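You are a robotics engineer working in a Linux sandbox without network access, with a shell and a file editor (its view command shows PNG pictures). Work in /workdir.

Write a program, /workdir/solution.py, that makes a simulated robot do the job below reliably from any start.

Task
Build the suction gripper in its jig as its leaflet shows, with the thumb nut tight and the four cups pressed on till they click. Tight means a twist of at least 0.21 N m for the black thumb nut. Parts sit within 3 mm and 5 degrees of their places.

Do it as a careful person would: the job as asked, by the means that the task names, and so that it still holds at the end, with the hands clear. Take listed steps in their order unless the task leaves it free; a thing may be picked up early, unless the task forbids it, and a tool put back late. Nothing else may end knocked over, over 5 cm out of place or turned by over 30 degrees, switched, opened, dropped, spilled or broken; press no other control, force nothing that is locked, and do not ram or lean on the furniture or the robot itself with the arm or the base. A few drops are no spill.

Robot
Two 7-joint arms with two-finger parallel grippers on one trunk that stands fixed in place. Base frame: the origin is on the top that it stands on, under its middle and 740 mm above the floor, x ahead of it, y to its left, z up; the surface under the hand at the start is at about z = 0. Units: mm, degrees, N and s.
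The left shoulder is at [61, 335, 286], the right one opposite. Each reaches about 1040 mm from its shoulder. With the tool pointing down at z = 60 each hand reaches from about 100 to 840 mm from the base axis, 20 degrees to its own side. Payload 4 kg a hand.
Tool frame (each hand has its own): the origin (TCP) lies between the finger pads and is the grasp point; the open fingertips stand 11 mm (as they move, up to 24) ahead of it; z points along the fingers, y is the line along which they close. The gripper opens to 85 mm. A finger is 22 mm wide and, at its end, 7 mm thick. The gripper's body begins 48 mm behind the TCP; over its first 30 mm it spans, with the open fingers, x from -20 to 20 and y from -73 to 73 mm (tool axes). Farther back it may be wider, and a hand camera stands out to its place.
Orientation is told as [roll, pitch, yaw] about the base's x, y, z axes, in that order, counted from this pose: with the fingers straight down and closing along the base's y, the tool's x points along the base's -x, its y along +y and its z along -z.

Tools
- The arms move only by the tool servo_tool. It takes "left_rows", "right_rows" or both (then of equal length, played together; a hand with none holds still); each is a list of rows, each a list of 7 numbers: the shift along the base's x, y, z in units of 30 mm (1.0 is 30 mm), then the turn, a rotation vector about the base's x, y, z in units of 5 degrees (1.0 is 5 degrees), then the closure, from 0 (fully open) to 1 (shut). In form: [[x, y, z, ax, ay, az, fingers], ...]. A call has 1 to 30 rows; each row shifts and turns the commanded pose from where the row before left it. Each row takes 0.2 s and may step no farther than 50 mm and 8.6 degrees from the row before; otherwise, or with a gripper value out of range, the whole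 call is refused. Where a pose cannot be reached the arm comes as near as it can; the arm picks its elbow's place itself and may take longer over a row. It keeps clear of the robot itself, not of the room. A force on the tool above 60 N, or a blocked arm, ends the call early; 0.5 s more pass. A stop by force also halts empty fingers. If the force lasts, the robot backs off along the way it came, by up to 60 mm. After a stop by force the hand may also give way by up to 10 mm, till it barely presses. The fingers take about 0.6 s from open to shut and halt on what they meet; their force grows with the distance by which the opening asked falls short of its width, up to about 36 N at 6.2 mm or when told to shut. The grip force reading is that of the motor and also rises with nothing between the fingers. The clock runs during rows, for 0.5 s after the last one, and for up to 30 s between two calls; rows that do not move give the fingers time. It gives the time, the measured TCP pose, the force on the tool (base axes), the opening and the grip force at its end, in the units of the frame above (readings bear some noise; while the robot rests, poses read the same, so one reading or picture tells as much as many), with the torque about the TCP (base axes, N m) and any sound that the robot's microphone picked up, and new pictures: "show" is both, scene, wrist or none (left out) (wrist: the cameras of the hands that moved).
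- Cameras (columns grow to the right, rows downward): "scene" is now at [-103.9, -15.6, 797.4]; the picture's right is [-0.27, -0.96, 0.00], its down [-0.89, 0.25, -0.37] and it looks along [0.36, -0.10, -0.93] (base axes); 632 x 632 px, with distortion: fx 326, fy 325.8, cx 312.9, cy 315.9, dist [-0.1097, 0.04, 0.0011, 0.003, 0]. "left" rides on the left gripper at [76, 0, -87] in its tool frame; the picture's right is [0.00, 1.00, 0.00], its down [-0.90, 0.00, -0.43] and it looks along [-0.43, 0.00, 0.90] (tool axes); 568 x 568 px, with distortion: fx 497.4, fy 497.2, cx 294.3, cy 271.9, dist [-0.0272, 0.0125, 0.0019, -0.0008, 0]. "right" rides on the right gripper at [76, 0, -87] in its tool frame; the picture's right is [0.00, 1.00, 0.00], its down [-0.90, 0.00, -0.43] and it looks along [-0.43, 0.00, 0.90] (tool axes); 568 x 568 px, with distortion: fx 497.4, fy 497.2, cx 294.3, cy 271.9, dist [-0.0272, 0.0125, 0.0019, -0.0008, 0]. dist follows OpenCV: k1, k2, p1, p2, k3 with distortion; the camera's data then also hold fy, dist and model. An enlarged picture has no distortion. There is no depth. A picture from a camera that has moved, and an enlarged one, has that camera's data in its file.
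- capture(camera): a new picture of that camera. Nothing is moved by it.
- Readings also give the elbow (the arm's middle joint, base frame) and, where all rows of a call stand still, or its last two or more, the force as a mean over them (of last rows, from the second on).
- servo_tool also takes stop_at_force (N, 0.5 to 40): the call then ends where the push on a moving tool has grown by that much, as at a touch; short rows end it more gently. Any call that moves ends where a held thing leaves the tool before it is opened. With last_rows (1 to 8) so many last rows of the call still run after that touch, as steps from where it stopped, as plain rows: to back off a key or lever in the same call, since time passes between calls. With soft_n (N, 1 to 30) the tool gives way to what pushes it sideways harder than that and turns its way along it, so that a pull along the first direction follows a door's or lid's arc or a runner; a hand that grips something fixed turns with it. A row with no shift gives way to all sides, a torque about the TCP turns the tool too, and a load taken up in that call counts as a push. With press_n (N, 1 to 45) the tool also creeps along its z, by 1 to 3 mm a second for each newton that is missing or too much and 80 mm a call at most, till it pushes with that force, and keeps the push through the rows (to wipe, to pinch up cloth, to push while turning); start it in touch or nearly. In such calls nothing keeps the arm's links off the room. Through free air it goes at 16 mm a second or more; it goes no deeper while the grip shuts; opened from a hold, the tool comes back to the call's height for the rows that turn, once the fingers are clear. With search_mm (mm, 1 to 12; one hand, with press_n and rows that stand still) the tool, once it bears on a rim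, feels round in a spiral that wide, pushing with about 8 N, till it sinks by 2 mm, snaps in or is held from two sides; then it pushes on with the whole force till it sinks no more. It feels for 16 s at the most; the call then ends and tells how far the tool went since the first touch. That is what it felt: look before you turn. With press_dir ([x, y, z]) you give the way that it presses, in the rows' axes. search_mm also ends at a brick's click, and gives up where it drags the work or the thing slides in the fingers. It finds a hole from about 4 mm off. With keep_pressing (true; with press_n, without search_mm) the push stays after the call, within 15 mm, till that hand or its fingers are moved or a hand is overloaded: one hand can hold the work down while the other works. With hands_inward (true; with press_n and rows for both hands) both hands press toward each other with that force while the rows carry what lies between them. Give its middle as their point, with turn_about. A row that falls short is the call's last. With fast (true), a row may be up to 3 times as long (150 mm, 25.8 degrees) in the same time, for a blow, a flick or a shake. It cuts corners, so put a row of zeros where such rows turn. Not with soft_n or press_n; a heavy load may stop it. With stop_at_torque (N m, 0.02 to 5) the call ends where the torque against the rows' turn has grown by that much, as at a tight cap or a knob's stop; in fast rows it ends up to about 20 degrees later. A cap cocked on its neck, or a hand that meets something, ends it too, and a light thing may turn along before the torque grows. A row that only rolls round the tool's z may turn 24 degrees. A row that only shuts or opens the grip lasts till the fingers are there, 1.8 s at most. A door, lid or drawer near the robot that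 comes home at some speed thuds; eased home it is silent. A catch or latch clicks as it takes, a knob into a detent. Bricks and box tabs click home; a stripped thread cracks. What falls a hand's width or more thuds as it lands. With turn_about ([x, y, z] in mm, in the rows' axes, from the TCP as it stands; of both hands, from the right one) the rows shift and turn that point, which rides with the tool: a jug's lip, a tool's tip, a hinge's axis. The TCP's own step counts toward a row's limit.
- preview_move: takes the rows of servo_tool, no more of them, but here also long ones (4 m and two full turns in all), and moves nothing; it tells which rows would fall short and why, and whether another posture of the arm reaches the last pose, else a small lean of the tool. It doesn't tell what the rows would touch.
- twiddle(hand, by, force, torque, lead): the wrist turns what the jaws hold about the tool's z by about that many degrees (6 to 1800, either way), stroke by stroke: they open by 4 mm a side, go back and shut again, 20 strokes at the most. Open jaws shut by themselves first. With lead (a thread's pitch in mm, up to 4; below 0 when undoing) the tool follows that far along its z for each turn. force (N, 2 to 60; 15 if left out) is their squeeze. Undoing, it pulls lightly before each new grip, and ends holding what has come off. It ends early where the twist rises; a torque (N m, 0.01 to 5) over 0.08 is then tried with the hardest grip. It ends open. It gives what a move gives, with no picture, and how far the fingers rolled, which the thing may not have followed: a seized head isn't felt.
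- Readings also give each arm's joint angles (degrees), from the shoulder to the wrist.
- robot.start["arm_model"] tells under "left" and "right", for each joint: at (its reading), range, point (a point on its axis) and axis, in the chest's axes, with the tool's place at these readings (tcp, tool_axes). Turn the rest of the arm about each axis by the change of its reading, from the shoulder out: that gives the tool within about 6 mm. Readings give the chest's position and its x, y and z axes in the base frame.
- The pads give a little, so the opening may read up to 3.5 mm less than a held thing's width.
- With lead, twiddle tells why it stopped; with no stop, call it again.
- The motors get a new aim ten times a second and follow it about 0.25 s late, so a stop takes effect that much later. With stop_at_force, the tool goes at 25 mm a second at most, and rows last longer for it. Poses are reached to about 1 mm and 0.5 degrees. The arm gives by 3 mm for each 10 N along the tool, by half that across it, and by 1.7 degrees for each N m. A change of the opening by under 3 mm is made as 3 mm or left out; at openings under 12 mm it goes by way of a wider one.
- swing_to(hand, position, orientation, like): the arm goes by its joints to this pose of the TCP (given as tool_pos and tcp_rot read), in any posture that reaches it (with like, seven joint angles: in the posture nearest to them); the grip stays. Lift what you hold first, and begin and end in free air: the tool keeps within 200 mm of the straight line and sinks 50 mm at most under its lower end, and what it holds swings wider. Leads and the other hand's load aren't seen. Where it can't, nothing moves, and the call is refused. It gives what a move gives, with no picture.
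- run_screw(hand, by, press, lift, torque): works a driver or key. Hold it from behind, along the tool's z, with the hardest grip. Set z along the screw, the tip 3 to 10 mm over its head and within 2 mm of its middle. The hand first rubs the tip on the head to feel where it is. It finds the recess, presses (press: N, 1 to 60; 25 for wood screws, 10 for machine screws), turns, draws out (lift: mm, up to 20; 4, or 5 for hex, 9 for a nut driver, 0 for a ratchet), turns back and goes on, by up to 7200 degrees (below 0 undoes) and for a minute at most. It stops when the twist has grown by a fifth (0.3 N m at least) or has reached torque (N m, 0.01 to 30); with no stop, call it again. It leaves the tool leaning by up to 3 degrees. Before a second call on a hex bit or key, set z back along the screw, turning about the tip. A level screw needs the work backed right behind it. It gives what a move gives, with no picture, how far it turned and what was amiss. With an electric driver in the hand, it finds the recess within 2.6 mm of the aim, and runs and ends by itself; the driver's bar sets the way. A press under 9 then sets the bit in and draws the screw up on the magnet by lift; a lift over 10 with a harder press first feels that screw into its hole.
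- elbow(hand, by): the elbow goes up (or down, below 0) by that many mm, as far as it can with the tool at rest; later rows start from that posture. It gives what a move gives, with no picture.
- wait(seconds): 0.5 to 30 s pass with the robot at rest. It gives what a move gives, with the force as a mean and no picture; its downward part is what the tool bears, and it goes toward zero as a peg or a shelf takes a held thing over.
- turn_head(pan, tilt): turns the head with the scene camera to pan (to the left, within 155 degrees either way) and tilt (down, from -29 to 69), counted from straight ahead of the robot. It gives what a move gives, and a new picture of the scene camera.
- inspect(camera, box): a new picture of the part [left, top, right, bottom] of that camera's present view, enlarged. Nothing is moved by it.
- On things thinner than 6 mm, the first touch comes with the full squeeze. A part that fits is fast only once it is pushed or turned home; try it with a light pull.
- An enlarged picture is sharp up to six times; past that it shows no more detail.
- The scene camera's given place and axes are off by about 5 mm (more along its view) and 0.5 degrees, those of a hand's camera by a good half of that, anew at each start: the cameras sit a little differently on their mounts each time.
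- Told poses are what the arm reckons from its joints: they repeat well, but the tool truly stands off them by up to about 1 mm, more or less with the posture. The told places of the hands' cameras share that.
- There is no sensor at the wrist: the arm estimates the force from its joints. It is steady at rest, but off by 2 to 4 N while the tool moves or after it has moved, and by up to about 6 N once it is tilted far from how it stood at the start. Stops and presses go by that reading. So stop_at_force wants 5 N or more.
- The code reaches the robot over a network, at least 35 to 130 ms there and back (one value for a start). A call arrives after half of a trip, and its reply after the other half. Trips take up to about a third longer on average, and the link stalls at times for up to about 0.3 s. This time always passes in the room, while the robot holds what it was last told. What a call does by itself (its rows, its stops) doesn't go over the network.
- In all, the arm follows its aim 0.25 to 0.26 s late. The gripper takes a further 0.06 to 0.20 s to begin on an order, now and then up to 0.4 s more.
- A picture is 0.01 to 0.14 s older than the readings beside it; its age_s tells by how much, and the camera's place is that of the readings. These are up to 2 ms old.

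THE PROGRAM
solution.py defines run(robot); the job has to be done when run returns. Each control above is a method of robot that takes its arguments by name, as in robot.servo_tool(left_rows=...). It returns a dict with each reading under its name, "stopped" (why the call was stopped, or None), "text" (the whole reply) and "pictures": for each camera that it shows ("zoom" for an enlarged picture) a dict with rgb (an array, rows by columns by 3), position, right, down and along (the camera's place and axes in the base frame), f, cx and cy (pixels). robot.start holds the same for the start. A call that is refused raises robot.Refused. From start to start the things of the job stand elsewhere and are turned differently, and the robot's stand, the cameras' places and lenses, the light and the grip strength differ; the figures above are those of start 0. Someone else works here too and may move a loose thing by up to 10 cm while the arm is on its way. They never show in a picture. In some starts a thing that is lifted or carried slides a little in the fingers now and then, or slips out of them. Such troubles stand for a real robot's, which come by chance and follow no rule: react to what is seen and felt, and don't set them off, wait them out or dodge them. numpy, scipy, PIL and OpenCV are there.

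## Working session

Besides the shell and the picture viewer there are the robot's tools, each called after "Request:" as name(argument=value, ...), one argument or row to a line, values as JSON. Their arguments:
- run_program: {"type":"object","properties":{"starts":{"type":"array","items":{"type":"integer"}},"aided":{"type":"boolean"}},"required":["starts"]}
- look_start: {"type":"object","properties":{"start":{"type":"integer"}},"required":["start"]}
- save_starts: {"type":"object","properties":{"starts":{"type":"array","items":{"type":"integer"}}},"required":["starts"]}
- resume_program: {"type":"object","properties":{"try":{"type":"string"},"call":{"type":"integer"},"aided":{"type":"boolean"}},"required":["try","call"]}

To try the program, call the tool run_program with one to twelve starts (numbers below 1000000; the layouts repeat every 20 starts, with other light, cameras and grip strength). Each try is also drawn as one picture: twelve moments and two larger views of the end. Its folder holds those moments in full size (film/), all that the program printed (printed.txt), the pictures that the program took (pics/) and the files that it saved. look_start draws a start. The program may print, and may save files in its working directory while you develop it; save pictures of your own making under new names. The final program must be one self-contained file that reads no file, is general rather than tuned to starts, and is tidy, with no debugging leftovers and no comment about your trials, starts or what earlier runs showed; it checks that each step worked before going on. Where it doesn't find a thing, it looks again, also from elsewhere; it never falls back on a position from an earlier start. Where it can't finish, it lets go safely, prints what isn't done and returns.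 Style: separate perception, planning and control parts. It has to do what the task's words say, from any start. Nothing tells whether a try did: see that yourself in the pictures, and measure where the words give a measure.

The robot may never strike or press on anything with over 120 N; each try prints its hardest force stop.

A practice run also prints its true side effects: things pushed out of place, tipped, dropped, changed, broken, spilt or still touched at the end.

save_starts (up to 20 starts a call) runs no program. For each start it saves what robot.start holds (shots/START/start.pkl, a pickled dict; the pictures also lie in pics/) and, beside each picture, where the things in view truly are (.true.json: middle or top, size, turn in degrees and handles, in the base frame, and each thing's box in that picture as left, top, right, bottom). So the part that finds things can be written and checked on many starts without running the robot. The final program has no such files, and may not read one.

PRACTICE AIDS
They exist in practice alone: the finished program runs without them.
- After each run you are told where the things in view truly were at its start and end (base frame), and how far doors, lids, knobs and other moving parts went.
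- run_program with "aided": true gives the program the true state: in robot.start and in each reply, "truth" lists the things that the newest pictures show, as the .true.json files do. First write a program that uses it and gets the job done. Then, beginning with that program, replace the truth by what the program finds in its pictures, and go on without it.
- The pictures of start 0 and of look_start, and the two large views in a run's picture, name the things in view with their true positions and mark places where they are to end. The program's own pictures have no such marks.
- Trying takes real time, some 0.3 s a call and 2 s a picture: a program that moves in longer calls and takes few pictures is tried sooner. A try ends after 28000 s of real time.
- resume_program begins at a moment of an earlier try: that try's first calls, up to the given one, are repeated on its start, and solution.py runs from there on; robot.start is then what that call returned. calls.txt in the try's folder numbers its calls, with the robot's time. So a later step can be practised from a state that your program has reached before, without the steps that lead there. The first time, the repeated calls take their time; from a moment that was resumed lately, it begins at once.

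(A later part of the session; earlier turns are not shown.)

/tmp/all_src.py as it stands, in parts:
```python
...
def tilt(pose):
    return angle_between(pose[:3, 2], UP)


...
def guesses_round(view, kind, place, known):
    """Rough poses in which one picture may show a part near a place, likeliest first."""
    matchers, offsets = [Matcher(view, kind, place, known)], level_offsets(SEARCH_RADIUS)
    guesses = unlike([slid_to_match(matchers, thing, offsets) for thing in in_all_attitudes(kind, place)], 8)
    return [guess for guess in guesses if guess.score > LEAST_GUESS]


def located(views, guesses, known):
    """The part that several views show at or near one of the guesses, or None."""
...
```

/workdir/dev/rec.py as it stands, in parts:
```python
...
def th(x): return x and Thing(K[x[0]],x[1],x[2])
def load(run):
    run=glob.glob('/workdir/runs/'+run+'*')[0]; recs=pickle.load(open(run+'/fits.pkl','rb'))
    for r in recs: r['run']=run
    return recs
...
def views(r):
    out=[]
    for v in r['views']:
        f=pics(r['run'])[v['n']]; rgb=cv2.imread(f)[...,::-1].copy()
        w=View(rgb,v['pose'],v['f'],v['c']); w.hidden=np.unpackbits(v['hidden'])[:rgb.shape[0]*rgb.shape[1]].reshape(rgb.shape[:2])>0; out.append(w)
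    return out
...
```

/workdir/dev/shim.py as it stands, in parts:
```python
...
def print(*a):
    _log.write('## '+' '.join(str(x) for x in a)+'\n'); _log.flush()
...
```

```bash
cd /workdir; cat src/40_arm.py
```

```text
# =============================================================================
# Control
# =============================================================================

class Trouble(Exception):
    """Something went otherwise than planned."""


class Link:
    """The robot, with its latest readings and the sounds that it has heard."""

    def __init__(self, robot):
        self.robot, self.readings, self.sounds = robot, dict(robot.start), []

    def call(self, control, **arguments):
        try:
            reply = getattr(self.robot, control)(**arguments)
        except self.robot.Refused as refusal:
            raise Trouble(f"{control} was refused: {refusal}") from refusal
        self.readings.update(reply)
        if reply.get("heard"):
            self.sounds.append(str(reply["heard"]))
        return reply

    def picture(self, camera, box):
        return self.call("inspect", camera=camera, box=[int(side) for side in box])["pictures"]["zoom"]


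def rows_between(start, poses, closure):
    """The rows that lead through the poses."""
    rows = []
    for before, after in zip([start] + poses, poses):
        step, rotation = after[:3, 3] - before[:3, 3], rotation_vector(after @ inv(before))
        count = int(max(norm(step) / 48, norm(rotation) / 8.4)) + 1
        rows += [[*map(float, step / 30 / count), *map(float, rotation / 5 / count), closure]] * count
    return rows


def straight(start, goal, stride):
    """Evenly spaced poses on the line to a goal."""
    step, rotation = goal[:3, 3] - start[:3, 3], rotation_vector(goal @ inv(start))
    count = int(norm(step) / stride) + 1
    poses = [turn(*(rotation * k / count)) @ start for k in range(1, count + 1)]
    for k, pose in enumerate(poses, 1):
        pose[:3, 3] = start[:3, 3] + step * k / count
    return poses


class Arm:
    """One arm with its gripper and its camera."""

    FULL_OPENING, EMPTY = 85.0, 7.0
    TOUCH = 7.0

    def __init__(self, link, hand):
        self.link, self.hand = link, hand
        joints = link.readings["arm_model"][hand]["point"]
        self.reach = Reach(np.add(link.readings["chest position"], (*joints[0][:2], joints[1][2])))
        self.rest = tool_pose(self.reach.shoulder + (270, self.reach.side * 250, 85), self.reach.side * 90)
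        self.picture_size = link.readings["pictures"][hand]["rgb"].shape[1::-1]
        self.closure = 0.0
        self.correction = None
        self.parked = False
        self.holds = False
        self.lose_aim()

    def reading(self, name):
        return self.link.readings[f"{self.hand}_{name}"]

    @property
    def pose(self):
        pose = shift(*self.reading("tool_pos"))
        pose[:3, :3] = Rotation.from_euler("xyz", self.reading("tcp_rot"), degrees=True).as_matrix()
        return pose @ TOOL_DOWN

    @property
    def width(self):
        return self.reading("grip_width")

    @property
    def posture(self):
        return np.array(self.reading("joint angles"))

    def bulk(self):
        """Bodies that enclose the arm from its foot to its elbow."""
        joints = [self.reach.shoulder * (1, 1, 0), self.reach.shoulder, self.reading("elbow")]
        cube = grid(*[(-80, 80)] * 3)
        return [np.vstack([cube + a, cube + b]) for a, b in zip(joints, joints[1:])]

    def lose_aim(self):
        """Takes the measured pose for the commanded one, after a move that the robot steered."""
        self.aim, self.aim_checks = self.pose, 1

    def check_aim(self):
        """Draws the reckoned commanded pose towards the mean of where the tool comes to rest."""
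        self.aim_checks += 1
        share, error = max(1 / self.aim_checks, 0.15), inv(self.aim) @ self.pose
        self.aim = self.aim @ twist(share * np.r_[error[:3, 3], rotation_vector(error)])

    def order(self, control, **arguments):
        """Gives an order that moves the arm, and checks that its load is still there."""
        self.parked = False
        reply = self.link.call(control, **arguments)
        if self.holds and (self.width < self.EMPTY or "left the tool" in (reply["stopped"] or "")):
            self.holds = False
            self.lose_aim()
            raise Trouble(f"the part has slipped out of the {self.hand} hand")
        return reply

    def play(self, poses, still=0, **options):
        """Goes through the poses and then stands still for some rows; gives the last reply."""
        rows = rows_between(self.aim, poses, self.closure) + [[0.0] * 6 + [self.closure]] * still
        for first in range(0, len(rows), 30):
            reply = self.order("servo_tool", **{f"{self.hand}_rows": rows[first:first + 30]}, **options)
            if reply["stopped"] or "press_n" in options:
                self.lose_aim()
                return reply
        if poses:
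            self.aim = poses[-1]
        return reply

    def check_arrival(self, reply, goal):
        miss = inv(self.pose) @ goal
        if reply["stopped"] or norm(miss[:3, 3]) > 5 or norm(rotation_vector(miss)) > 3:
            self.lose_aim()
            raise Trouble(f"the {self.hand} arm didn't get to its aim: {reply['stopped'] or 'it fell short'}")

    def follow(self, poses):
        """Goes through free air and checks that it got there."""
        self.check_arrival(self.play(poses, still=2), poses[-1])
        self.check_aim()

    def swing_to(self, tool, posture):
        orientation = Rotation.from_matrix((tool @ TOOL_DOWN)[:3, :3]).as_euler("xyz", degrees=True)
        reply = self.order("swing_to", hand=self.hand, position=tool[:3, 3].tolist(),
                           orientation=orientation.tolist(), like=posture.tolist())
        self.check_arrival(reply, tool)
        self.lose_aim()

    def travel(self, route):
        if route.postures is None:
            self.follow(route.poses)
        else:
            self.play([], still=1)
            for tool, posture in zip(route.poses, route.postures):
                self.swing_to(tool, posture)

    def glide_to(self, goal):
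        self.follow(self.reach.glide(self.aim, goal, self.posture[6]))

    def go_straight(self, goal, stride=25.0):
        self.follow(straight(self.aim, goal, stride))

    def feel_down(self, depth, stride=3.0, force=TOUCH):
        """Goes gently down; tells whether a touch stopped it."""
        start, checks = self.aim, self.aim_checks
        reply = self.play(straight(start, raised(start, -depth), stride), still=1, stop_at_force=force)
        if reply["stopped"] and norm((self.pose - start)[:2, 3]) < 2.5:
            self.aim, self.aim_checks = raised(start, (self.pose - start)[2, 3]), min(checks, 3)
        return bool(reply["stopped"])

    def ease_off(self):
        """Takes back a push that no stop has ended."""
        depth = (self.pose - self.aim)[2, 3]
        if depth > 1.0:
            self.play(straight(self.aim, raised(self.aim, depth), 5.0), still=1)

    def rise_to(self, height):
        """Goes straight up to at least this height, also from a touch."""
        for _ in range(3):
            goal = raised(self.aim, max(height, self.pose[2, 3]) - self.aim[2, 3])
            reply = self.play(straight(self.aim, goal, 15.0), still=2)
            if norm((self.pose - goal)[:3, 3]) > 1.5:
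                self.lose_aim()
            if not reply["stopped"]:
                return
        raise Trouble(f"the {self.hand} arm can't rise")

    def feel_round(self):
        """Feels for the opening under a part that bears on a rim, and pushes it in."""
        self.play([], still=5, press_n=15.0, press_dir=[0.0, 0.0, -1.0], search_mm=2.5)

    def twiddle(self, angle, lead, torque):
        """Turns a nut; tells how far, and whether it was the twist that ended it."""
        reply = self.link.call("twiddle", hand=self.hand, by=angle, lead=lead, torque=torque)
        self.lose_aim()
        self.set_opening(self.width)
        return reply.get("fingers rolled", 0.0), "twist" in (reply["stopped"] or "")

    def set_opening(self, opening):
        """The opening for the rows that follow."""
        self.closure = float(np.clip(1 - opening / self.FULL_OPENING, 0, 1))

    def open_to(self, opening):
        self.holds = False
        self.set_opening(opening)
        self.play([], still=3)

    def shut(self):
        self.open_to(0.0)
        self.holds = self.width > self.EMPTY

    def park(self):
        """Goes from free air to the rest pose, out of the way of the other arm and the head camera."""
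        if not self.parked:
            self.glide_to(self.rest)
            if abs(self.posture[2]) > 25:
                self.swing_to(self.rest, self.reach.posture(self.rest))
            self.parked = True

    def look(self):
        """A picture from the hand's camera, with the fingers masked."""
        picture = self.link.picture(self.hand, (0, 0, *self.picture_size))
        view = View.of(picture, np.eye(4) if self.correction is None else self.correction)
        return view.hiding([grid(*box.T) for box in hand_boxes(self.width)[3:]], self.pose)
```

```bash
cd /workdir; cat src/50_job.py
```

```text
# =============================================================================
# The job
# =============================================================================

SURVEY_STRIPS = ((-500, 150), (-130, 520))
CALIBRATION_POSES = ((125, 190.0), (45, 115.0), (-35, 190.0), (-115, 115.0))   # roll and height
SAFE_HEIGHT = 120.0     # of the TCP, with the fingers clear of all parts
SEAT_TOLERANCE = 1.8
NUT_PITCH, NUT_TORQUE = 1.25, 0.33
CUP_PUSHES = (25.0, 32.0, 40.0)
MOVES_PER_STEP = 14


class Job:
    def __init__(self, robot):
        self.link = Link(robot)
        self.arms = {hand: Arm(self.link, hand) for hand in ("left", "right")}
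        self.bench = Bench([arm.reach.shoulder for arm in self.arms.values()])
        self.arm = self.arms["left"]
        self.plan = None            # of the part that is in the working hand
        self.head_offset = None

    def planner(self, but=None):
        return Planner(self.bench, {hand: arm.reach for hand, arm in self.arms.items()}, self.arm.hand, but)

    # ---- moving about ----

    def travel(self, goal, opening=None, least_gap=0.0):
        """Takes the working hand to a pose above the parts."""
        arm, load = self.arm, self.plan and self.plan.load
        route, gap = self.bench.route(arm.reach, arm.aim, arm.posture, goal, opening or arm.width, load)
        if gap <= least_gap:
            raise Trouble(f"the {arm.hand} arm has no clear way")
        if opening:
            arm.set_opening(opening)
        arm.travel(route)

    def centre(self):
        """Takes the working hand upright over the jig, by the roomiest way that there is."""
        arm = self.arm
        if not arm.parked and self.bench.jig is not None:
            self.travel(self.bench.over_jig(arm.reach, arm.posture[6]), least_gap=-math.inf)

    def withdraw(self):
        self.centre()
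        self.arm.park()

    def engage(self, hand):
        """Makes this arm the working one."""
        arm = self.arms[hand]
        if arm is not self.arm:
            self.withdraw()
            self.arm = arm
        if arm.parked:
            arm.glide_to(self.bench.over_jig(arm.reach, 125))

    # ---- knowing where things are ----

    def calibrate(self):
        """Finds how the working hand's camera sits, and with it the jig's true place."""
        arm, bench, views = self.arm, self.bench, []
        arm.correction = np.eye(4)
        for roll, height in CALIBRATION_POSES:
            arm.glide_to(bench.over_jig(arm.reach, roll, height))
            views.append(arm.look().without(bench.seated))
        rough = found_near(views[2], JIG, [bench.jig.pose @ turn(z=yaw) for yaw in (-2, 0, 2)], 25)
        arm.correction, jig = camera_correction(views, rough)
        if jig.score < 0.4:
            raise Trouble(f"the {arm.hand} hand's camera doesn't make out the jig")
        bench.jig = jig

    def head_views(self):
        """Enlarged pictures of the bench from the head, with the arms out of the way."""
        self.withdraw()
        for arm in self.arms.values():
            arm.park()
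        whole = View.of(self.link.call("turn_head", pan=0, tilt=62)["pictures"]["scene"])
        views = []
        for strip in SURVEY_STRIPS:
            pixels = whole.project(grid((20, 600), strip, [0]))
            middle, half = (pixels.min(0) + pixels.max(0)) / 2, np.ptp(pixels, axis=0).max() / 2
            middle = np.clip(middle, half, len(whole.rgb) - half)
            views.append(View.of(self.link.picture("scene", (*(middle - half), *(middle + half)))))
        return views

    def find_jig(self, head_views):
        """Finds the jig, and sets the three cameras right by it."""
        jigs = things_in(head_views, {JIG: 1})
        if not jigs:
            raise Trouble("the jig isn't to be seen")
        self.bench.jig = jigs[0]
        for hand in self.arms:
            self.engage(hand)
            self.calibrate()
        self.head_offset = shift(*(self.bench.jig.pose - jigs[0].pose)[:3, 3])

    def survey(self):
        """Finds the loose parts and whatever else is on the bench; what has changed is examined closely."""
        bench, views = self.bench, self.head_views()
        robot = [piece for arm in self.arms.values() for piece in arm.bulk()] + [MAST]
        is_first = self.head_offset is None
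        if is_first:
            self.find_jig(views)
        views = [view.bare(self.head_offset).without([bench.jig] + bench.seated) for view in views]
        seen = things_in(views, bench.wanted())
        if is_first:
            bench.loose = seen
        for thing in list(bench.loose):
            if not any(is_same(thing, other) for other in seen):
                bench.lose(thing)
        rest = [view.without(bench.loose, 4).hiding(robot, np.eye(4)) for view in views]
        bench.clutter, bench.unseen = np.vstack([clutter_in(view) for view in rest]), unseen_in(rest)
        for kind in filter(bench.lacks, bench.wanted()):
            news = [thing.middle for thing in seen
                    if thing.kind is kind and not any(is_same(other, thing) for other in bench.loose)]
            spots = [spot for view in rest for spot in colour_spots(view, kind) if on_bench(spot)]
            self.search(kind, bench.leads(kind, news, spots))
        bench.clutter = np.vstack([clutter_in(view.without(bench.loose, 4)) for view in rest])

    def search(self, kind, places):
        """Examines one place after another till no part of the kind is missing."""
        for place in places:
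            try:
                if self.bench.lacks(kind):
                    self.bench.add(self.examine(kind, place))
            except Trouble as trouble:
                print(f"looking for the {kind.name}: {trouble}")
                self.recover()

    def examine(self, kind, place):
        """Looks for a part round a place, from several sides; gives it, however it lies, or None."""
        bench, room = self.bench, self.bench.room()
        tools = {hand: viewpoints(place, arm.reach, room) for hand, arm in self.arms.items()}
        hand = min(tools, key=lambda hand: (-len(tools[hand]), hand != self.arm.hand))
        if len(tools[hand]) < 2:
            return None
        self.engage(hand)
        views = (self.look_from(tool) for tool in tools[hand])
        first = next(views)
        guesses = guesses_round(first, kind, place, bench.known)
        return located([first, *views], guesses, bench.known) if guesses else None

    def look_from(self, tool):
        self.travel(tool, Arm.FULL_OPENING)
        return self.arm.look()

    def see_again(self, thing, play):
        """Updates a loose thing's pose from the hand's camera."""
        others = [other for other in self.bench.known if other is not thing]
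        seen = found_again(self.arm.look(), thing, others, play)
        if seen is None:
            self.bench.lose(thing)
            raise Trouble(f"the {thing.kind.name} isn't where it was")
        thing.pose, thing.score = seen.pose, seen.score

    def measure_load(self):
        """Finds how the part sits in the hand; gives the jig as the same picture shows it."""
        arm, bench, plan, view = self.arm, self.bench, self.plan, self.arm.look()
        load = fitted_in_hand(view.bare(), arm.pose, plan.load, arm.width)
        if load.score < LEAST_IN_HAND:
            raise Trouble(f"the {load.kind.name} isn't in the hand as it should be")
        plan.load = load
        covered = view.without(bench.seated + [load.moved(arm.pose)], 6)
        return refined([covered], bench.jig, (0.8, 0.8, 0.2, 0.0, 0.0, 0.2), 2.0)

    def check_assembly(self):
        """Looks at the parts in the jig, if in doubt from more sides; those that aren't seated count as lost."""
        bench, doubtful = self.bench, self.bench.unsecured
        if doubtful:
            self.engage(self.arm.hand)
            doubtful = bench.out_of_place(doubtful, [self.arm.look()])
        if doubtful:
            views = [self.look_from(bench.over_jig(self.arm.reach, roll, 150.0)) for roll in (-100, 0, 100)]
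            doubtful = bench.out_of_place(doubtful, views)
        for step in doubtful:
            bench.done.remove(step)
            bench.lose(bench.at_seat(step))
        return not doubtful

    # ---- taking and setting down ----

    def choose_plan(self, step):
        plans = (plan for thing in self.bench.to_move(step.kind) for plan in self.planner(thing).ways(thing, step))
        plan = next(plans, None)
        if plan is None:
            raise Trouble(f"no {step.kind.name} is in sight and in reach")
        return plan

    def take(self, plan):
        self.engage(plan.hand)
        arm, thing, width = self.arm, plan.thing, plan.grip.width
        self.travel(look_pose(plan.grasp), plan.opening)
        self.see_again(thing, 16)
        if self.bench.room(thing).hand_clearance(plan.grasp, plan.opening) <= 0:
            raise Trouble(f"there is no room for the fingers round the {thing.kind.name}")
        arm.follow([look_pose(plan.grasp)] + straight(look_pose(plan.grasp), raised(plan.grasp, 30), 20))
        self.see_again(thing, 6)
        arm.go_straight(raised(plan.grasp, 28))
        grasp = plan.grasp
        self.bench.lose(thing)
        if arm.feel_down(28, 4.0) and (arm.pose - grasp)[2, 3] > 2:
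            raise Trouble(f"the fingers met something on the way down to the {thing.kind.name}")
        arm.shut()
        if not width - (14 if thing.kind is CUP else 4.5) < arm.width < width + 2.5:
            raise Trouble(f"the fingers didn't get the {thing.kind.name}")
        load = thing.moved(inv(arm.pose))
        plan.load = load.moved(shift(y=-(load.pose @ plan.grip.frame)[1, 3]))
        self.bench.lost.remove(thing)
        self.plan = plan
        arm.go_straight(carrying(arm.aim, plan.load), 15)
        self.measure_load()

    def carry_over(self, goal):
        """Takes the held part to above a pose; gives the tool's pose with the part in that pose."""
        arm, load = self.arm, self.plan.load
        if load.moved(arm.pose).bottom < CARRY_HEIGHT - 5:
            arm.go_straight(carrying(arm.aim, load), 15)
        self.travel(carrying(goal @ inv(load.pose), load))
        self.measure_load()
        return goal @ inv(self.plan.load.pose)

    def let_go(self):
        """Opens the hand; gives the part as it then lies."""
        arm, load = self.arm, self.plan.load
        arm.ease_off()
        thing = load.moved(arm.pose)
        arm.open_to(max(arm.width, self.plan.grip.width) + RELEASE_BY)
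        self.plan = None
        return thing

    def rise_from(self, thing):
        self.arm.rise_to(max(self.arm.pose[2, 3] + 70, thing.top + 50, SAFE_HEIGHT))

    def set_down(self, goal):
        """Lays the held part on the bench."""
        tool = self.carry_over(goal)
        self.arm.follow([carrying(tool, self.plan.load)])
        self.arm.go_straight(raised(tool, 15), 15)
        self.arm.feel_down(22, 2.0)
        thing = self.let_go()
        self.bench.loose.append(Thing(thing.kind, goal, 1.0))
        self.rise_from(thing)

    # ---- putting a part in ----

    def line_up(self, step, in_jig):
        """Holds the part right above its place; gives the tool's pose with the part seated."""
        arm = self.arm
        for _ in range(3):
            tool = self.measure_load().pose @ in_jig @ inv(self.plan.load.pose)
            hover = raised(tool, step.entry + HOVER_GAP)
            miss = inv(arm.pose) @ hover
            arm.go_straight(hover)
            if norm(miss[:3, 3]) < 2.0 and norm(rotation_vector(miss)) < 2.0:
                break
        return tool

    def insert(self, step):
        """Lowers the held part into its place."""
        arm, goal = self.arm, self.seat_for(step)
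        tool, in_jig = self.carry_over(goal), inv(self.bench.jig.pose) @ goal
        if self.bench.room().hand_clearance(tool, arm.width) <= 0:
            raise Trouble(f"the {step.kind.name} has slid too far in the hand")
        arm.follow([carrying(tool, self.plan.load)]
                   + straight(carrying(tool, self.plan.load), raised(tool, step.entry + HOVER_GAP), 15))
        for _ in range(3):
            tool = self.line_up(step, in_jig)
            arm.feel_down(step.entry + HOVER_GAP + 3.0, 2.0)
            if (arm.pose - tool)[2, 3] > step.rest + SEAT_TOLERANCE:
                arm.feel_round()
            if (arm.pose - tool)[2, 3] < step.rest + SEAT_TOLERANCE:
                return
            arm.rise_to(tool[2, 3] + step.entry + HOVER_GAP)
        raise Trouble(f"the {step.kind.name} doesn't go into its place")

    def seat_for(self, step):
        goal = next(self.planner().seats(self.plan, step), None)
        if goal is None:
            raise Trouble(f"the {step.kind.name} can't be put in as it is held")
        return goal

    def press_home(self, sounds_before):
        """Presses the held cup down till it clicks."""
        for force in CUP_PUSHES:
            self.arm.feel_down(force / 2 + 8, 1.5, force)
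            self.arm.ease_off()
            if any("snap" in sound or "click" in sound for sound in self.link.sounds[sounds_before:]):
                return
        raise Trouble("the suction cup doesn't click")

    def tighten(self, step):
        """Takes the nut anew with the tool upright, and turns it down till a further try doesn't turn it."""
        arm, seat = self.arm, self.bench.at_seat(step).pose
        nut = Thing(NUT, flat(*seat[:2, 3], heading(arm.aim), seat[2, 3] + step.rest))
        arm.follow(straight(arm.aim, nut.pose @ inv(held(nut, GRIPS[NUT][0], 0.0).pose), 5.0))
        for _ in range(10):
            rolled, tight = arm.twiddle(1800, NUT_PITCH, NUT_TORQUE)
            if tight and rolled < 20:
                return
        raise Trouble("the thumb nut doesn't come tight")

    def assemble(self, step):
        """Puts the held part in, fastens it if it needs that, and looks at the result."""
        sounds_before = len(self.link.sounds)
        self.insert(step)
        if step.kind is CUP:
            self.press_home(sounds_before)
        thing = self.let_go()
        if step.kind is NUT:
            self.bench.lose(thing)
            self.tighten(step)
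            self.bench.lost.remove(thing)
        self.bench.done.append(step)
        self.rise_from(thing)
        if not self.check_assembly():
            raise Trouble("a part in the jig isn't seated")

    # ---- the whole ----

    def advance(self, step):
        """Moves one part: into its place if that can be done, else out of the way or more upright."""
        bench = self.bench
        if not any(thing.kind is step.kind for thing in bench.loose):
            self.search(step.kind, bench.sweep(step.kind))
        plan = self.choose_plan(step)
        attempt = plan.thing.kind, plan.hand, plan.grasp
        try:
            self.take(plan)
            if plan.step is None:
                self.set_down(plan.goal)
            else:
                self.assemble(step)
        except Trouble:
            bench.failed.append(attempt)
            raise

    def put_away(self):
        """Lays the held part on a free spot, as upright as the grip allows."""
        plan, planner = self.plan, self.planner()
        self.arm.rise_to(carrying(self.arm.pose, plan.load)[2, 3])
        choices = sorted(rests(plan.load.kind, plan.grip), key=turns_to_upright)
        goal = next(chain.from_iterable(planner.places(replace(plan, rest=rest)) for rest in choices), None)
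        if goal is None:
            raise Trouble(f"there is no room to set the {plan.load.kind.name} down")
        try:
            self.set_down(goal)
        except Trouble as trouble:
            if self.plan is None or not self.arm.holds:
                raise
            print(f"{trouble}; lowering it where it is")
            self.arm.feel_down(self.arm.pose[2, 3], 4.0)
            self.bench.lose(self.let_go())

    def recover(self):
        """Gets the working hand empty and over the jig."""
        arm = self.arm
        if self.plan is not None:
            arm.shut()
            if arm.holds:
                self.put_away()
            else:
                self.bench.lose(self.plan.load.moved(arm.pose))
                self.plan = None
        elif arm.holds:
            arm.open_to(arm.width + OPEN_BY[0])
        arm.rise_to(SAFE_HEIGHT)
        self.centre()

    def build(self):
        """Works through the steps, taking stock anew after each trouble."""
        moves, is_sure = Counter(), False
        while self.bench.to_do:
            step = self.bench.to_do[0]
            moves[step] += 1
            if moves[step] > MOVES_PER_STEP:
                return
            try:
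                if not is_sure:
                    self.recover()
                    self.check_assembly()
                    self.survey()
                    is_sure = True
                self.advance(self.bench.to_do[0])
            except Trouble as trouble:
                print(f"{step.kind.name}: {trouble}")
                is_sure = False

    def run(self):
        self.build()
        if self.bench.to_do:
            print("not done:", ", ".join(step.kind.name for step in self.bench.to_do))
        for _ in range(3):
            try:
                self.recover()
                return self.withdraw()
            except Trouble as trouble:
                print(f"withdrawing: {trouble}")


def run(robot):
    Job(robot).run()
```

```bash
cd /workdir; cat dev/rec.py; cat dev/shim.py; cat dev/t_bias.py | head -30; cat runs/025_start19/printed.txt | tail -20; nproc
```

```text
from t_bias import *
K={k.name:k for k in list(KN.values())+[JIG]}
def th(x): return x and Thing(K[x[0]],x[1],x[2])
def load(run):
    run=glob.glob('/workdir/runs/'+run+'*')[0]; recs=pickle.load(open(run+'/fits.pkl','rb'))
    for r in recs: r['run']=run
    return recs
import re,functools
@functools.cache
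def pics(run):
    N=[int(l.split()[0]) for l in open(run+'/log.txt') if re.match(r' *\d+ t\d+ inspect',l)]
    return dict(zip(N,sorted(glob.glob(run+'/pics/*_zoom.png'),key=lambda f:int(f.split('/')[-1].split('_')[0]))))
def views(r):
    out=[]
    for v in r['views']:
        f=pics(r['run'])[v['n']]; rgb=cv2.imread(f)[...,::-1].copy()
        w=View(rgb,v['pose'],v['f'],v['c']); w.hidden=np.unpackbits(v['hidden'])[:rgb.shape[0]*rgb.shape[1]].reshape(rgb.shape[:2])>0; out.append(w)
    return out
def draw(view,things,cols=((255,0,0),(0,255,0),(255,255,0),(0,255,255))):
    im=view.rgb.copy(); im[view.hidden]=im[view.hidden]*.7
    for t,c in zip(things,cols):
        if t is None: continue
        for p in view.edges_of(t.kind.shape,t.pose)[1]: cv2.circle(im,tuple(np.rint(p).clip(-999,9999).astype(int).tolist()),1,c,-1)
    return im
if __name__=='__main__':
    recs=load(sys.argv[1]); ims=[]
    for r in recs:
        if str(r['n']) in sys.argv[2:]:
            ims+=[draw(v,[th(r.get('thing')),th(r.get('out'))]) for v in views(r)]
    sheet(ims,cols=min(3,len(ims)),size=500)


# ---------------- development shim ----------------
import pickle as _pk, time as _tm, builtins as _bi, traceback as _tb
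_log=None; _n=[0]; _truth={}
def print(*a):
    _log.write('## '+' '.join(str(x) for x in a)+'\n'); _log.flush()
def _r(x,n=1): return np.round(np.array(x,float),n).tolist()
_call0=Link.call
def _call(self,control,**k):
    r=_call0(self,control,**k); _n[0]+=1
    h='left' if 'left_rows' in k else 'right' if 'right_rows' in k else k.get('hand')
    s=f"{_n[0]:3d} t{self.readings['time_s']:.0f} {control[:7]}"
    if control=='preview_move': s+=' '+r['text'][:250].replace('\n',' ')
    elif h:
        o={a:b for a,b in k.items() if 'rows' not in a and a not in('hand','position','orientation')}
        if 'like' in o: o['like']=[round(x) for x in o['like'][2:]]
        if h+'_rows' in k: s+=f" n{len(k[h+'_rows'])} d{_r(np.sum(k[h+'_rows'],0)[:3]*30)}"
        s+=f" {h[0]} {o or ''} p{r[h+'_tool_pos']} r{r[h+'_tcp_rot']} F{r[h+'_contact_force']} w{r[h+'_grip_width']} j{[round(j) for j in r[h+'_joint angles']][2:]} e{round(r[h+'_elbow'][2])}"
        known=('left joints','right joints','left_','right_','time_s','chest','head pan','truth','pictures')
        extra=[l for l in r['text'].split('\n') if l.strip() and not l.startswith(known)]
        if r['stopped'] or extra: s+=f" T{r[h+'_torque']} STOP={r['stopped']} | "+' / '.join(l for l in extra if l!=r['stopped'])[:400]
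    else: s+=' '+str(k.get('camera',''))
    _log.write(s+'\n'); _log.flush()
    return r
Link.call=_call
_V=[]
def _note(tag,**k): _V.append(dict(tag=tag,n=_n[0],**k))
def _vw(v): return dict(n=getattr(v,'_n',_n[0]),pose=v.pose,f=v.focal,c=v.centre,hidden=np.packbits(v.hidden))
def _th(t): return t and (t.kind.name,t.pose,t.score)
_lk0=Arm.look
def _lk(self):
    v=_lk0(self); v._n=_n[0]; _truth['now']=self.link.readings.get('truth',[]); return v
Arm.look=_lk
_NM={'hub':'hub','cup holder':'holder','long blue arm':'blue arm','short black arm':'black arm','clamp disc':'disc','thumb nut':'nut','suction cup':'suction cup'}
def _true(kind,place,far=40):
    c=[t for t in _truth.get('now',[]) if t['name'].endswith(_NM[kind.name]) and norm(place-t['centre'])<far]
    return min(c,key=lambda t:norm(place-t['centre'])) if c else None
def _vs(T,R=np.eye(3),far=40):
    t=_true(T.kind,T.middle,far)
    return f" TRUE d{_r(R@(t['centre']-T.middle))} tilt {t['tilt']}" if t else ''
_fh0=fitted_in_hand
def fitted_in_hand(view,tool,load,opening):
    L=_fh0(view,tool,load,opening); T=L.moved(tool)
    print(f"HELD {T.kind.name} s{L.score:.2f} moved{_r(L.middle-load.middle)} {_r(rotation_vector(L.pose@inv(load.pose)))} tilt {tilt(T.pose):.1f}"+_vs(T,tool[:3,:3].T))
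    _note('held',views=[_vw(view)],tool=tool,load=_th(load),opening=opening,out=_th(T),truth=_true(T.kind,T.middle)); return L
fitted_in_hand.__doc__=''
_fa0=found_again
def found_again(view,thing,others,radius):
    t=_fa0(view,thing,others,radius)
    print('AGAIN',thing.kind.name,(f"s{t.score:.2f} moved{_r(t.middle-thing.middle)}"+_vs(t)) if t else 'GONE'+_vs(thing,far=150))
    _note('again',views=[_vw(view)],thing=_th(thing),known=[_th(o) for o in others],radius=radius,out=_th(t),truth=_true(thing.kind,thing.middle)); return t
_gr0=guesses_round
def guesses_round(view,kind,place,known):
    t0=_tm.process_time(); g=_gr0(view,kind,place,known); t=_true(kind,place,110)
    print('GUESS',kind.name,'at',_r(place,0),[(*np.rint(x.middle[:2]).astype(int).tolist(),round(tilt(x.pose)),round(float(x.score),2)) for x in g[:4]],'TRUE',t and (_r(t['centre'],0),t['tilt']),f'cpu{_tm.process_time()-t0:.0f}')
    _note('guess',views=[_vw(view)],kind=kind.name,place=place,known=[_th(o) for o in known],out=_th(g[0]) if g else None,truth=_truth.get('now')); _truth['place']=place; return g
_lo0=located
def located(views,guesses,known):
    t0=_tm.process_time(); t=_lo0(views,guesses,known)
    print('LOCATED',guesses[0].kind.name,(f"s{t.score:.2f} {_r(t.middle)} tilt {tilt(t.pose):.0f} bottom {t.bottom:.1f}"+_vs(t)) if t else 'NONE',f'cpu{_tm.process_time()-t0:.0f}')
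    _note('located',views=[_vw(v) for v in views],kind=guesses[0].kind.name,place=_truth['place'],known=[_th(o) for o in known],out=_th(t),truth=_truth.get('now')); return t
_ip0=is_in_place
def is_in_place(views,expected,others):
    ok=_ip0(views,expected,others); s=refined([v.among(others) for v in views],expected,(1.5,1.5,2.,2.,2.,2.))
    print('PLACE' if ok else 'DOUBT',expected.kind.name,len(views),f"s{s.score:.2f} d{_r(s.middle-expected.middle)} tilt {tilt(s.pose):.1f}",_vs(expected))
    _note('place',views=[_vw(v) for v in views],thing=_th(expected),known=[_th(o) for o in others],out=_th(s)); return ok
_ml0=Job.measure_load
def _ml(self):
    j=_ml0(self); _truth['jig']=f"jig {_r((j.pose-self.bench.jig.pose)[:3,3])} s{j.score:.2f}"; return j
Job.measure_load=_ml
_cb0=Job.calibrate
def _cb(self):
    _cb0(self); c=self.arm.correction; print('CAL',_r(c[:3,3]),_r(rotation_vector(c),2),_r(self.bench.jig.pose[:2,3]),round(heading(self.bench.jig.pose),2),round(self.bench.jig.score,2))
Job.calibrate=_cb
_lu0=Job.line_up
def _lu(self,*a):
    _truth['tool']=t=_lu0(self,*a); print('LINED',_truth['jig']); return t
Job.line_up=_lu
_fd0=Arm.feel_down
def _fd(self,*a,**k):
    r=_fd0(self,*a,**k)
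    if 'tool' in _truth and norm((self.pose-_truth['tool'])[:2,3])<8: print('GAP',round((self.pose-_truth['tool'])[2,3],1))
    return r
Arm.feel_down=_fd
_fr0=Arm.feel_round
def _fr(self): _fr0(self); print('SEARCH GAP',_r((self.pose-_truth['tool'])[:3,3]))
Arm.feel_round=_fr
_sv0=Job.survey
def _sv(self):
    _sv0(self); b=self.bench; print('SURVEY',[(t.kind.name[-4:],*np.rint(t.middle[:2]).astype(int).tolist(),round(float(t.score),2)) for t in b.loose],'MISSING' if len(b.loose)<len(b.to_do) else '')
    _pk.dump(dict(clutter=b.clutter,loose=[_th(t) for t in b.loose],jig=b.jig.pose,done=[STEPS.index(s) for s in b.done],cor={h:a.correction for h,a in self.arms.items()},head=self.head_offset),open(f'survey{_n[0]}.pkl','wb'))
Job.survey=_sv
_tk0=Job.take
def _tk(self,plan):
    _truth.pop('tool',None); t=plan.thing; pit=lambda T:round(math.degrees(math.asin(np.clip(-T[2,0],-1,1))))
    print('TAKE',t.kind.name,_r(t.middle,0),'tilt',round(tilt(t.pose)),plan.hand,'open',plan.opening-plan.grip.width,'touch',round(contact(plan.load,plan.grip)),'pitch',pit(plan.grasp),'seat' if plan.step else f"TO {_r(plan.goal[:2,3],0)} tilt {tilt(plan.goal):.0f} pitch {pit(plan.goal@inv(plan.load.pose))}")
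    _tk0(self,plan)
Job.take=_tk
_rt0=Bench.route
def _rt(self,*a):
    r=_rt0(self,*a)
    if r[1]<8: print('TIGHT route',round(r[1],1))
    return r
Bench.route=_rt
_run0=run
def run(robot):
    global _log
    _log=open('log.txt','w'); t0=_tm.process_time()
    try: _run0(robot)
    except Exception: print(_tb.format_exc()); _bi.print(_tb.format_exc()[-400:])
    finally:
        print('cpu',round(_tm.process_time()-t0)); _pk.dump(_V,open('fits.pkl','wb'))
from t_cal import *
import collections
def start_truth(s):
    T={}
    for f in glob.glob(f'/workdir/shots/{s%20}/pics/*.true.json'):
        for x in json.load(open(f))['things']: T[x['name'],tuple(x['centre'])]=x
    return things(T.values())
if __name__=='__main__':
  E=collections.defaultdict(list)
  for run in sorted(glob.glob('/workdir/runs/018*')):
    s=int(run.split('start')[-1]); T=start_truth(s); F=pickle.load(open(run+'/fits.pkl','rb')); js=''
    for f in F:
        tool=f['pose']@inv(CAM); R=tool[:3,:3].T
        if f['kind']=='jig':
            if f['spread'][0]<2:
                d=f['after'][:3,3]-(*JT[s],0); E['jig hover'].append(R@d); js+=f" {np.round(d,1)}{f['score']:.1f}"
        elif f['spread']==ON_BENCH and f['score']>.5:
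            c=[t for t in T if t.kind.name==f['kind'] and norm((t.pose-f['after'])[:2,3])<6]
            if c: E[f['kind']+(' hi' if tool[2,3]>95 else ' lo')].append(R@(f['after']-c[0].pose)[:3,3])
    if s in(7,8): print(s,js)
  for k in sorted(E): print(k,len(E[k]),np.mean(E[k],0),np.std(E[k],0))
2
```

```bash
cd /workdir/dev; cat > t_fp.py <<'EOF'
from rec import *
import time
recs=[r for r in load(sys.argv[1]) if r['tag']=='foreign']
ims=[]
for i,r in enumerate(recs):
    if i%2!=int(sys.argv[2]): continue
    vs=views(r); known=[th(o) for o in r['known']]
    names=[(t['name'],np.round(t['centre']).tolist()) for t in (r['truth'] or []) if norm(np.array(t['centre'])[:2]-r['place'][:2])<110]
    print(i,np.round(r['place']),names,flush=True)
    for kind in KN.values():
        g=guesses_round(vs[0],kind,r['place'],known)
        if not g: continue
        import t_bias
        t=located(vs,g,known)
        print('   ',kind.name,round(g[0].score,2),t and (round(t.score,2),np.round(t.middle),round(tilt(t.pose)),round(t.bottom,1)),flush=True)
EOF
(OMP_NUM_THREADS=1 python3 t_fp.py 025 0 > /tmp/fp0.txt 2>&1 &) ; OMP_NUM_THREADS=1 python3 t_fp.py 025 1 > /tmp/fp1.txt 2>&1; sleep 20; cat /tmp/fp0.txt /tmp/fp1.txt
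```

```text
Still running in the background as job /tmp/bash_jobs.1000/c8c691598c5f (pid 5266).
```

```bash
cat /tmp/fp0.txt /tmp/fp1.txt; ps aux | grep t_fp | head
```

```text
Traceback (most recent call last):
  File "/workdir/dev/t_fp.py", line 1, in <module>
    from rec import *
  File "/workdir/dev/rec.py", line 1, in <module>
    from t_bias import *
  File "/workdir/dev/t_bias.py", line 1, in <module>
    from t_cal import *
  File "/workdir/dev/t_cal.py", line 1, in <module>
    from fits import *
  File "/workdir/dev/fits.py", line 1, in <module>
    from lib import *
  File "/workdir/dev/lib.py", line 6, in <module>
    KN={'gripper hub':HUB,'brass cup holder':HOLDER,'long blue arm':LONG_ARM,'short black arm':SHORT_ARM,'clamp disc':DISC,'black thumb nut':NUT,'red suction cup':CUP}
                      ^^^
NameError: name 'HUB' is not defined
1 [ 305. -241.   15.] [('green light insert', [305.0, -240.0, 16.0]), ('black terminal base', [285.0, -330.0, 21.0]), ('black top cover', [405.0, -220.0, 9.0])]
    hub 0.37 None
    cup holder 0.8 None
    long blue arm 0.55 None
    short black arm 0.49 None
    clamp disc 0.53 None
    thumb nut 0.59 None
    suction cup 0.52 None
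3 [ 285. -331.   15.] [('black terminal base', [285.0, -330.0, 21.0]), ('green light insert', [305.0, -240.0, 16.0])]
    hub 0.37 None
    cup holder 0.93 None
    long blue arm 0.25 None
    short black arm 0.28 None
    clamp disc 0.57 None
    thumb nut 0.69 (np.float64(0.43), array([ 279., -345.,   28.]), 91, np.float64(14.5))
    suction cup 0.58 None
5 [520. 149.  15.] [('black thumb nut', [462.0, 108.0, 7.0]), ('red suction cup', [473.0, 202.0, 15.0])]
    hub 0.46 None
    cup holder 0.65 None
    long blue arm 0.51 None
    short black arm 0.48 None
    clamp disc 0.92 (np.float64(0.47), array([460., 110.,   8.]), 14, np.float64(-0.6))
    thumb nut 0.81 None
    suction cup 0.8 None
agent     5395  0.0  0.0   4320  2660 ?        S    17:46   0:00 grep t_fp
```

```bash
cd /workdir/dev; cat lib.py; grep -h "LOCATED" ../runs/02[1-5]*/log.txt | awk '{print}' | sed 's/^## //' | sort | cut -c1-130; grep -n "SURVEY" ../runs/025*/log.txt | cut -c1-400; (OMP_NUM_THREADS=1 timeout 900 python3 t_fp.py 025 0 > /tmp/fp0.txt 2>&1 &)
```

```text
import glob,pickle,sys,time
src=''.join(open(f).read() for f in sorted(glob.glob('/workdir/src/*.py')))
open('/tmp/all_src.py','w').write(src)
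sys.path.insert(0,'/tmp')
from all_src import *
KN={'gripper hub':HUB,'brass cup holder':HOLDER,'long blue arm':LONG_ARM,'short black arm':SHORT_ARM,'clamp disc':DISC,'black thumb nut':NUT,'red suction cup':CUP}
def things(truth):
    return [Thing(KN[t['name']],flat(t['centre'][0],t['centre'][1],t['yaw'])) for t in truth if t['name'] in KN]
def sheet(ims,out='/tmp/a.png',cols=3,size=None):
    ims=[cv2.resize(i,(size,size),interpolation=cv2.INTER_AREA) if size else i for i in ims]
    ims=[np.dstack([i]*3) if i.ndim==2 else i for i in ims]
    while len(ims)%cols: ims.append(0*ims[0])
    cv2.imwrite(out,np.vstack([np.hstack(ims[i:i+cols]) for i in range(0,len(ims),cols)])[...,::-1])
LOCATED clamp disc NONE cpu7
LOCATED clamp disc s0.77 [269.6, 192.0, 4.9] tilt 1 bottom 0.1 TRUE d[-0.6, -1.0, 0.1] tilt 0 cpu8
LOCATED clamp disc s0.82 [287.7, 145.4, 4.9] tilt 2 bottom -0.1 TRUE d[-0.7, -1.4, 0.1] tilt 0 cpu5
LOCATED clamp disc s0.82 [426.6, -193.8, 4.8] tilt 1 bottom 0.1 TRUE d[-0.6, -0.2, 0.2] tilt 180 cpu5
LOCATED clamp disc s0.85 [237.5, 290.4, 4.3] tilt 1 bottom -0.5 TRUE d[0.5, 0.6, 0.7] tilt 0 cpu5
LOCATED clamp disc s0.89 [144.6, 457.3, 3.3] tilt 2 bottom -1.8 TRUE d[0.4, 0.7, 1.7] tilt 0 cpu4
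LOCATED cup holder s0.53 [384.5, -99.4, 30.8] tilt 61 bottom 11.3 TRUE d[-0.5, -0.6, -0.8] tilt 62 cpu9
LOCATED cup holder s0.58 [203.0, 200.1, 9.9] tilt 91 bottom 0.3 TRUE d[-0.0, -1.1, 0.1] tilt 90 cpu8
LOCATED cup holder s0.60 [119.2, -196.0, 9.4] tilt 91 bottom -0.2 TRUE d[-0.2, 0.0, 0.6] tilt 90 cpu10
LOCATED cup holder s0.60 [167.6, 27.3, 9.9] tilt 91 bottom 0.3 TRUE d[1.4, 0.7, 0.1] tilt 90 cpu10
LOCATED cup holder s0.64 [185.6, -28.2, 10.1] tilt 90 bottom 0.4 TRUE d[0.4, 1.2, -0.1] tilt 90 cpu10
LOCATED cup holder s0.64 [355.9, -217.2, 9.3] tilt 91 bottom -0.3 TRUE d[1.1, 0.2, 0.7] tilt 90 cpu9
LOCATED cup holder s0.65 [203.5, -190.5, 9.4] tilt 89 bottom -0.5 TRUE d[-0.5, -0.5, 0.6] tilt 90 cpu10
LOCATED cup holder s0.65 [241.9, 122.9, 10.3] tilt 89 bottom 0.4 TRUE d[1.1, 1.1, -0.3] tilt 90 cpu9
LOCATED cup holder s0.65 [301.8, -161.4, 9.5] tilt 89 bottom -0.4 TRUE d[0.2, -0.6, 0.5] tilt 90 cpu9
LOCATED cup holder s0.65 [432.6, 26.9, 9.9] tilt 91 bottom 0.3 TRUE d[-0.6, 0.1, 0.1] tilt 90 cpu9
LOCATED cup holder s0.66 [202.3, -190.4, 9.5] tilt 91 bottom -0.1 TRUE d[0.7, -0.6, 0.5] tilt 90 cpu9
LOCATED cup holder s0.67 [186.0, -27.1, 9.6] tilt 91 bottom -0.0 TRUE d[0.0, 0.1, 0.4] tilt 90 cpu9
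LOCATED cup holder s0.67 [215.1, -106.5, 9.6] tilt 90 bottom -0.2 TRUE d[-0.1, -0.5, 0.4] tilt 90 cpu9
LOCATED cup holder s0.67 [215.1, -106.7, 9.7] tilt 90 bottom -0.1 TRUE d[-0.1, -0.3, 0.3] tilt 90 cpu10
LOCATED cup holder s0.67 [486.8, -136.9, 10.0] tilt 91 bottom 0.2 TRUE d[-0.8, -0.1, 0.0] tilt 90 cpu9
LOCATED cup holder s0.70 [183.7, 60.5, 10.5] tilt 89 bottom 0.5 TRUE d[0.3, 0.5, -0.5] tilt 90 cpu9
LOCATED cup holder s0.79 [156.4, -125.7, 23.2] tilt 0 bottom 0.2 TRUE d[0.6, -0.3, -0.2] tilt 0 cpu5
LOCATED cup holder s0.81 [393.4, -193.7, 23.6] tilt 0 bottom 0.6 TRUE d[-0.4, -0.3, -0.6] tilt 0 cpu5
LOCATED cup holder s0.86 [344.0, -104.2, 23.5] tilt 0 bottom 0.4 TRUE d[0.0, 0.2, -0.5] tilt 0 cpu5
LOCATED hub NONE cpu21
LOCATED hub NONE cpu22
LOCATED hub s0.62 [262.7, 99.0, 20.8] tilt 89 bottom -0.4 TRUE d[-1.7, -1.0, 0.2] tilt 90 cpu22
LOCATED hub s0.68 [273.9, 177.6, 29.7] tilt 1 bottom -1.5 TRUE d[-0.9, -0.6, 1.3] tilt 0 cpu22
LOCATED long blue arm s0.65 [352.9, -91.6, 25.2] tilt 74 bottom 12.5 TRUE d[-1.9, -0.4, 1.8] tilt 70 cpu37
LOCATED long blue arm s0.68 [343.3, 82.2, 31.9] tilt 56 bottom 13.0 TRUE d[0.7, -0.2, 1.1] tilt 125 cpu46
LOCATED long blue arm s0.81 [355.6, 94.4, 24.2] tilt 91 bottom 10.4 TRUE d[-0.6, -1.4, -0.2] tilt 91 cpu8
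LOCATED long blue arm s0.85 [349.3, 200.1, 7.5] tilt 0 bottom 0.2 TRUE d[-0.3, 0.9, -0.5] tilt 0 cpu7
LOCATED long blue arm s0.85 [349.4, 200.1, 7.1] tilt 0 bottom -0.2 TRUE d[-0.4, 0.9, -0.1] tilt 0 cpu8
LOCATED long blue arm s0.85 [349.5, 200.1, 7.2] tilt 0 bottom -0.2 TRUE d[-0.5, 0.9, -0.2] tilt 0 cpu9
LOCATED long blue arm s0.85 [349.5, 200.2, 7.4] tilt 0 bottom 0.2 TRUE d[-0.5, 0.8, -0.4] tilt 0 cpu8
LOCATED long blue arm s0.85 [349.5, 200.3, 7.1] tilt 0 bottom -0.2 TRUE d[-0.5, 0.7, -0.1] tilt 0 cpu9
LOCATED long blue arm s0.85 [355.9, 156.3, 7.3] tilt 0 bottom 0.1 TRUE d[-0.9, -0.3, -0.3] tilt 0 cpu9
LOCATED long blue arm s0.86 [349.6, 200.1, 6.8] tilt 0 bottom -0.5 TRUE d[-0.6, 0.9, 0.2] tilt 0 cpu8
LOCATED long blue arm s0.86 [349.6, 200.2, 6.8] tilt 0 bottom -0.6 TRUE d[-0.6, 0.8, 0.2] tilt 0 cpu9
LOCATED long blue arm s0.86 [349.6, 200.2, 7.0] tilt 0 bottom -0.3 TRUE d[-0.6, 0.8, -0.0] tilt 0 cpu8
LOCATED long blue arm s0.87 [396.3, 284.7, 7.0] tilt 1 bottom -0.8 TRUE d[1.7, 0.3, 0.0] tilt 0 cpu7
LOCATED long blue arm s0.88 [348.5, 200.5, 6.8] tilt 1 bottom -0.4 TRUE d[0.5, 0.5, 0.2] tilt 0 cpu8
LOCATED short black arm s0.80 [373.6, 25.8, 6.9] tilt 0 bottom -0.4 TRUE d[-0.6, 0.2, 0.1] tilt 0 cpu33
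LOCATED short black arm s0.84 [377.3, 132.8, 6.8] tilt 179 bottom -0.4 TRUE d[0.7, 0.2, 0.2] tilt 180 cpu6
LOCATED short black arm s0.87 [362.0, 37.9, 7.0] tilt 180 bottom -0.2 TRUE d[0.0, 0.1, 0.0] tilt 180 cpu33
LOCATED short black arm s0.87 [370.7, 37.5, 6.8] tilt 1 bottom -0.5 TRUE d[0.3, 0.5, 0.2] tilt 0 cpu33
LOCATED short black arm s0.88 [370.4, 33.3, 7.1] tilt 1 bottom -0.2 TRUE d[0.6, -0.3, -0.1] tilt 0 cpu34
LOCATED suction cup NONE cpu10
LOCATED suction cup NONE cpu10
LOCATED suction cup NONE cpu12
LOCATED suction cup NONE cpu8
LOCATED suction cup NONE cpu9
LOCATED suction cup NONE cpu9
LOCATED suction cup s0.67 [370.9, -172.9, 24.7] tilt 87 bottom 9.8 TRUE d[0.1, -0.1, 0.3] tilt 86 cpu11
LOCATED suction cup s0.72 [418.0, -21.5, 15.0] tilt 86 bottom 0.1 TRUE d[0.0, 0.5, -0.0] tilt 86 cpu10
LOCATED suction cup s0.72 [418.0, -21.6, 15.3] tilt 86 bottom 0.5 TRUE d[0.0, 0.6, -0.3] tilt 86 cpu12
LOCATED suction cup s0.75 [502.4, 184.0, 15.2] tilt 87 bottom 0.3 TRUE d[-0.4, 0.0, -0.2] tilt 86 cpu10
LOCATED suction cup s0.76 [491.0, 208.1, 14.9] tilt 1 bottom -0.2 TRUE d[-1.0, -1.1, 0.1] tilt 0 cpu10
LOCATED suction cup s0.79 [576.2, -99.1, 14.7] tilt 86 bottom -0.2 TRUE d[-0.2, 0.1, 0.3] tilt 86 cpu5
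LOCATED suction cup s0.85 [148.5, -94.2, 14.4] tilt 0 bottom -0.7 TRUE d[0.5, 0.2, 0.6] tilt 0 cpu6
32:## SURVEY [(' cup', 242, -86, 0.87), (' cup', 389, 0, 0.82), (' cup', 471, 201, 0.8), (' cup', 421, -134, 0.8), ('lder', 187, 81, 0.73), ('lder', 200, -28, 0.7), ('lder', 292, 10, 0.69), ('lder', 203, -156, 0.62), (' arm', 339, 411, 0.73), (' arm', 455, 367, 0.7), (' nut', 460, 107, 0.85), ('hub', 304, 307, 0.6)] MISSING
```

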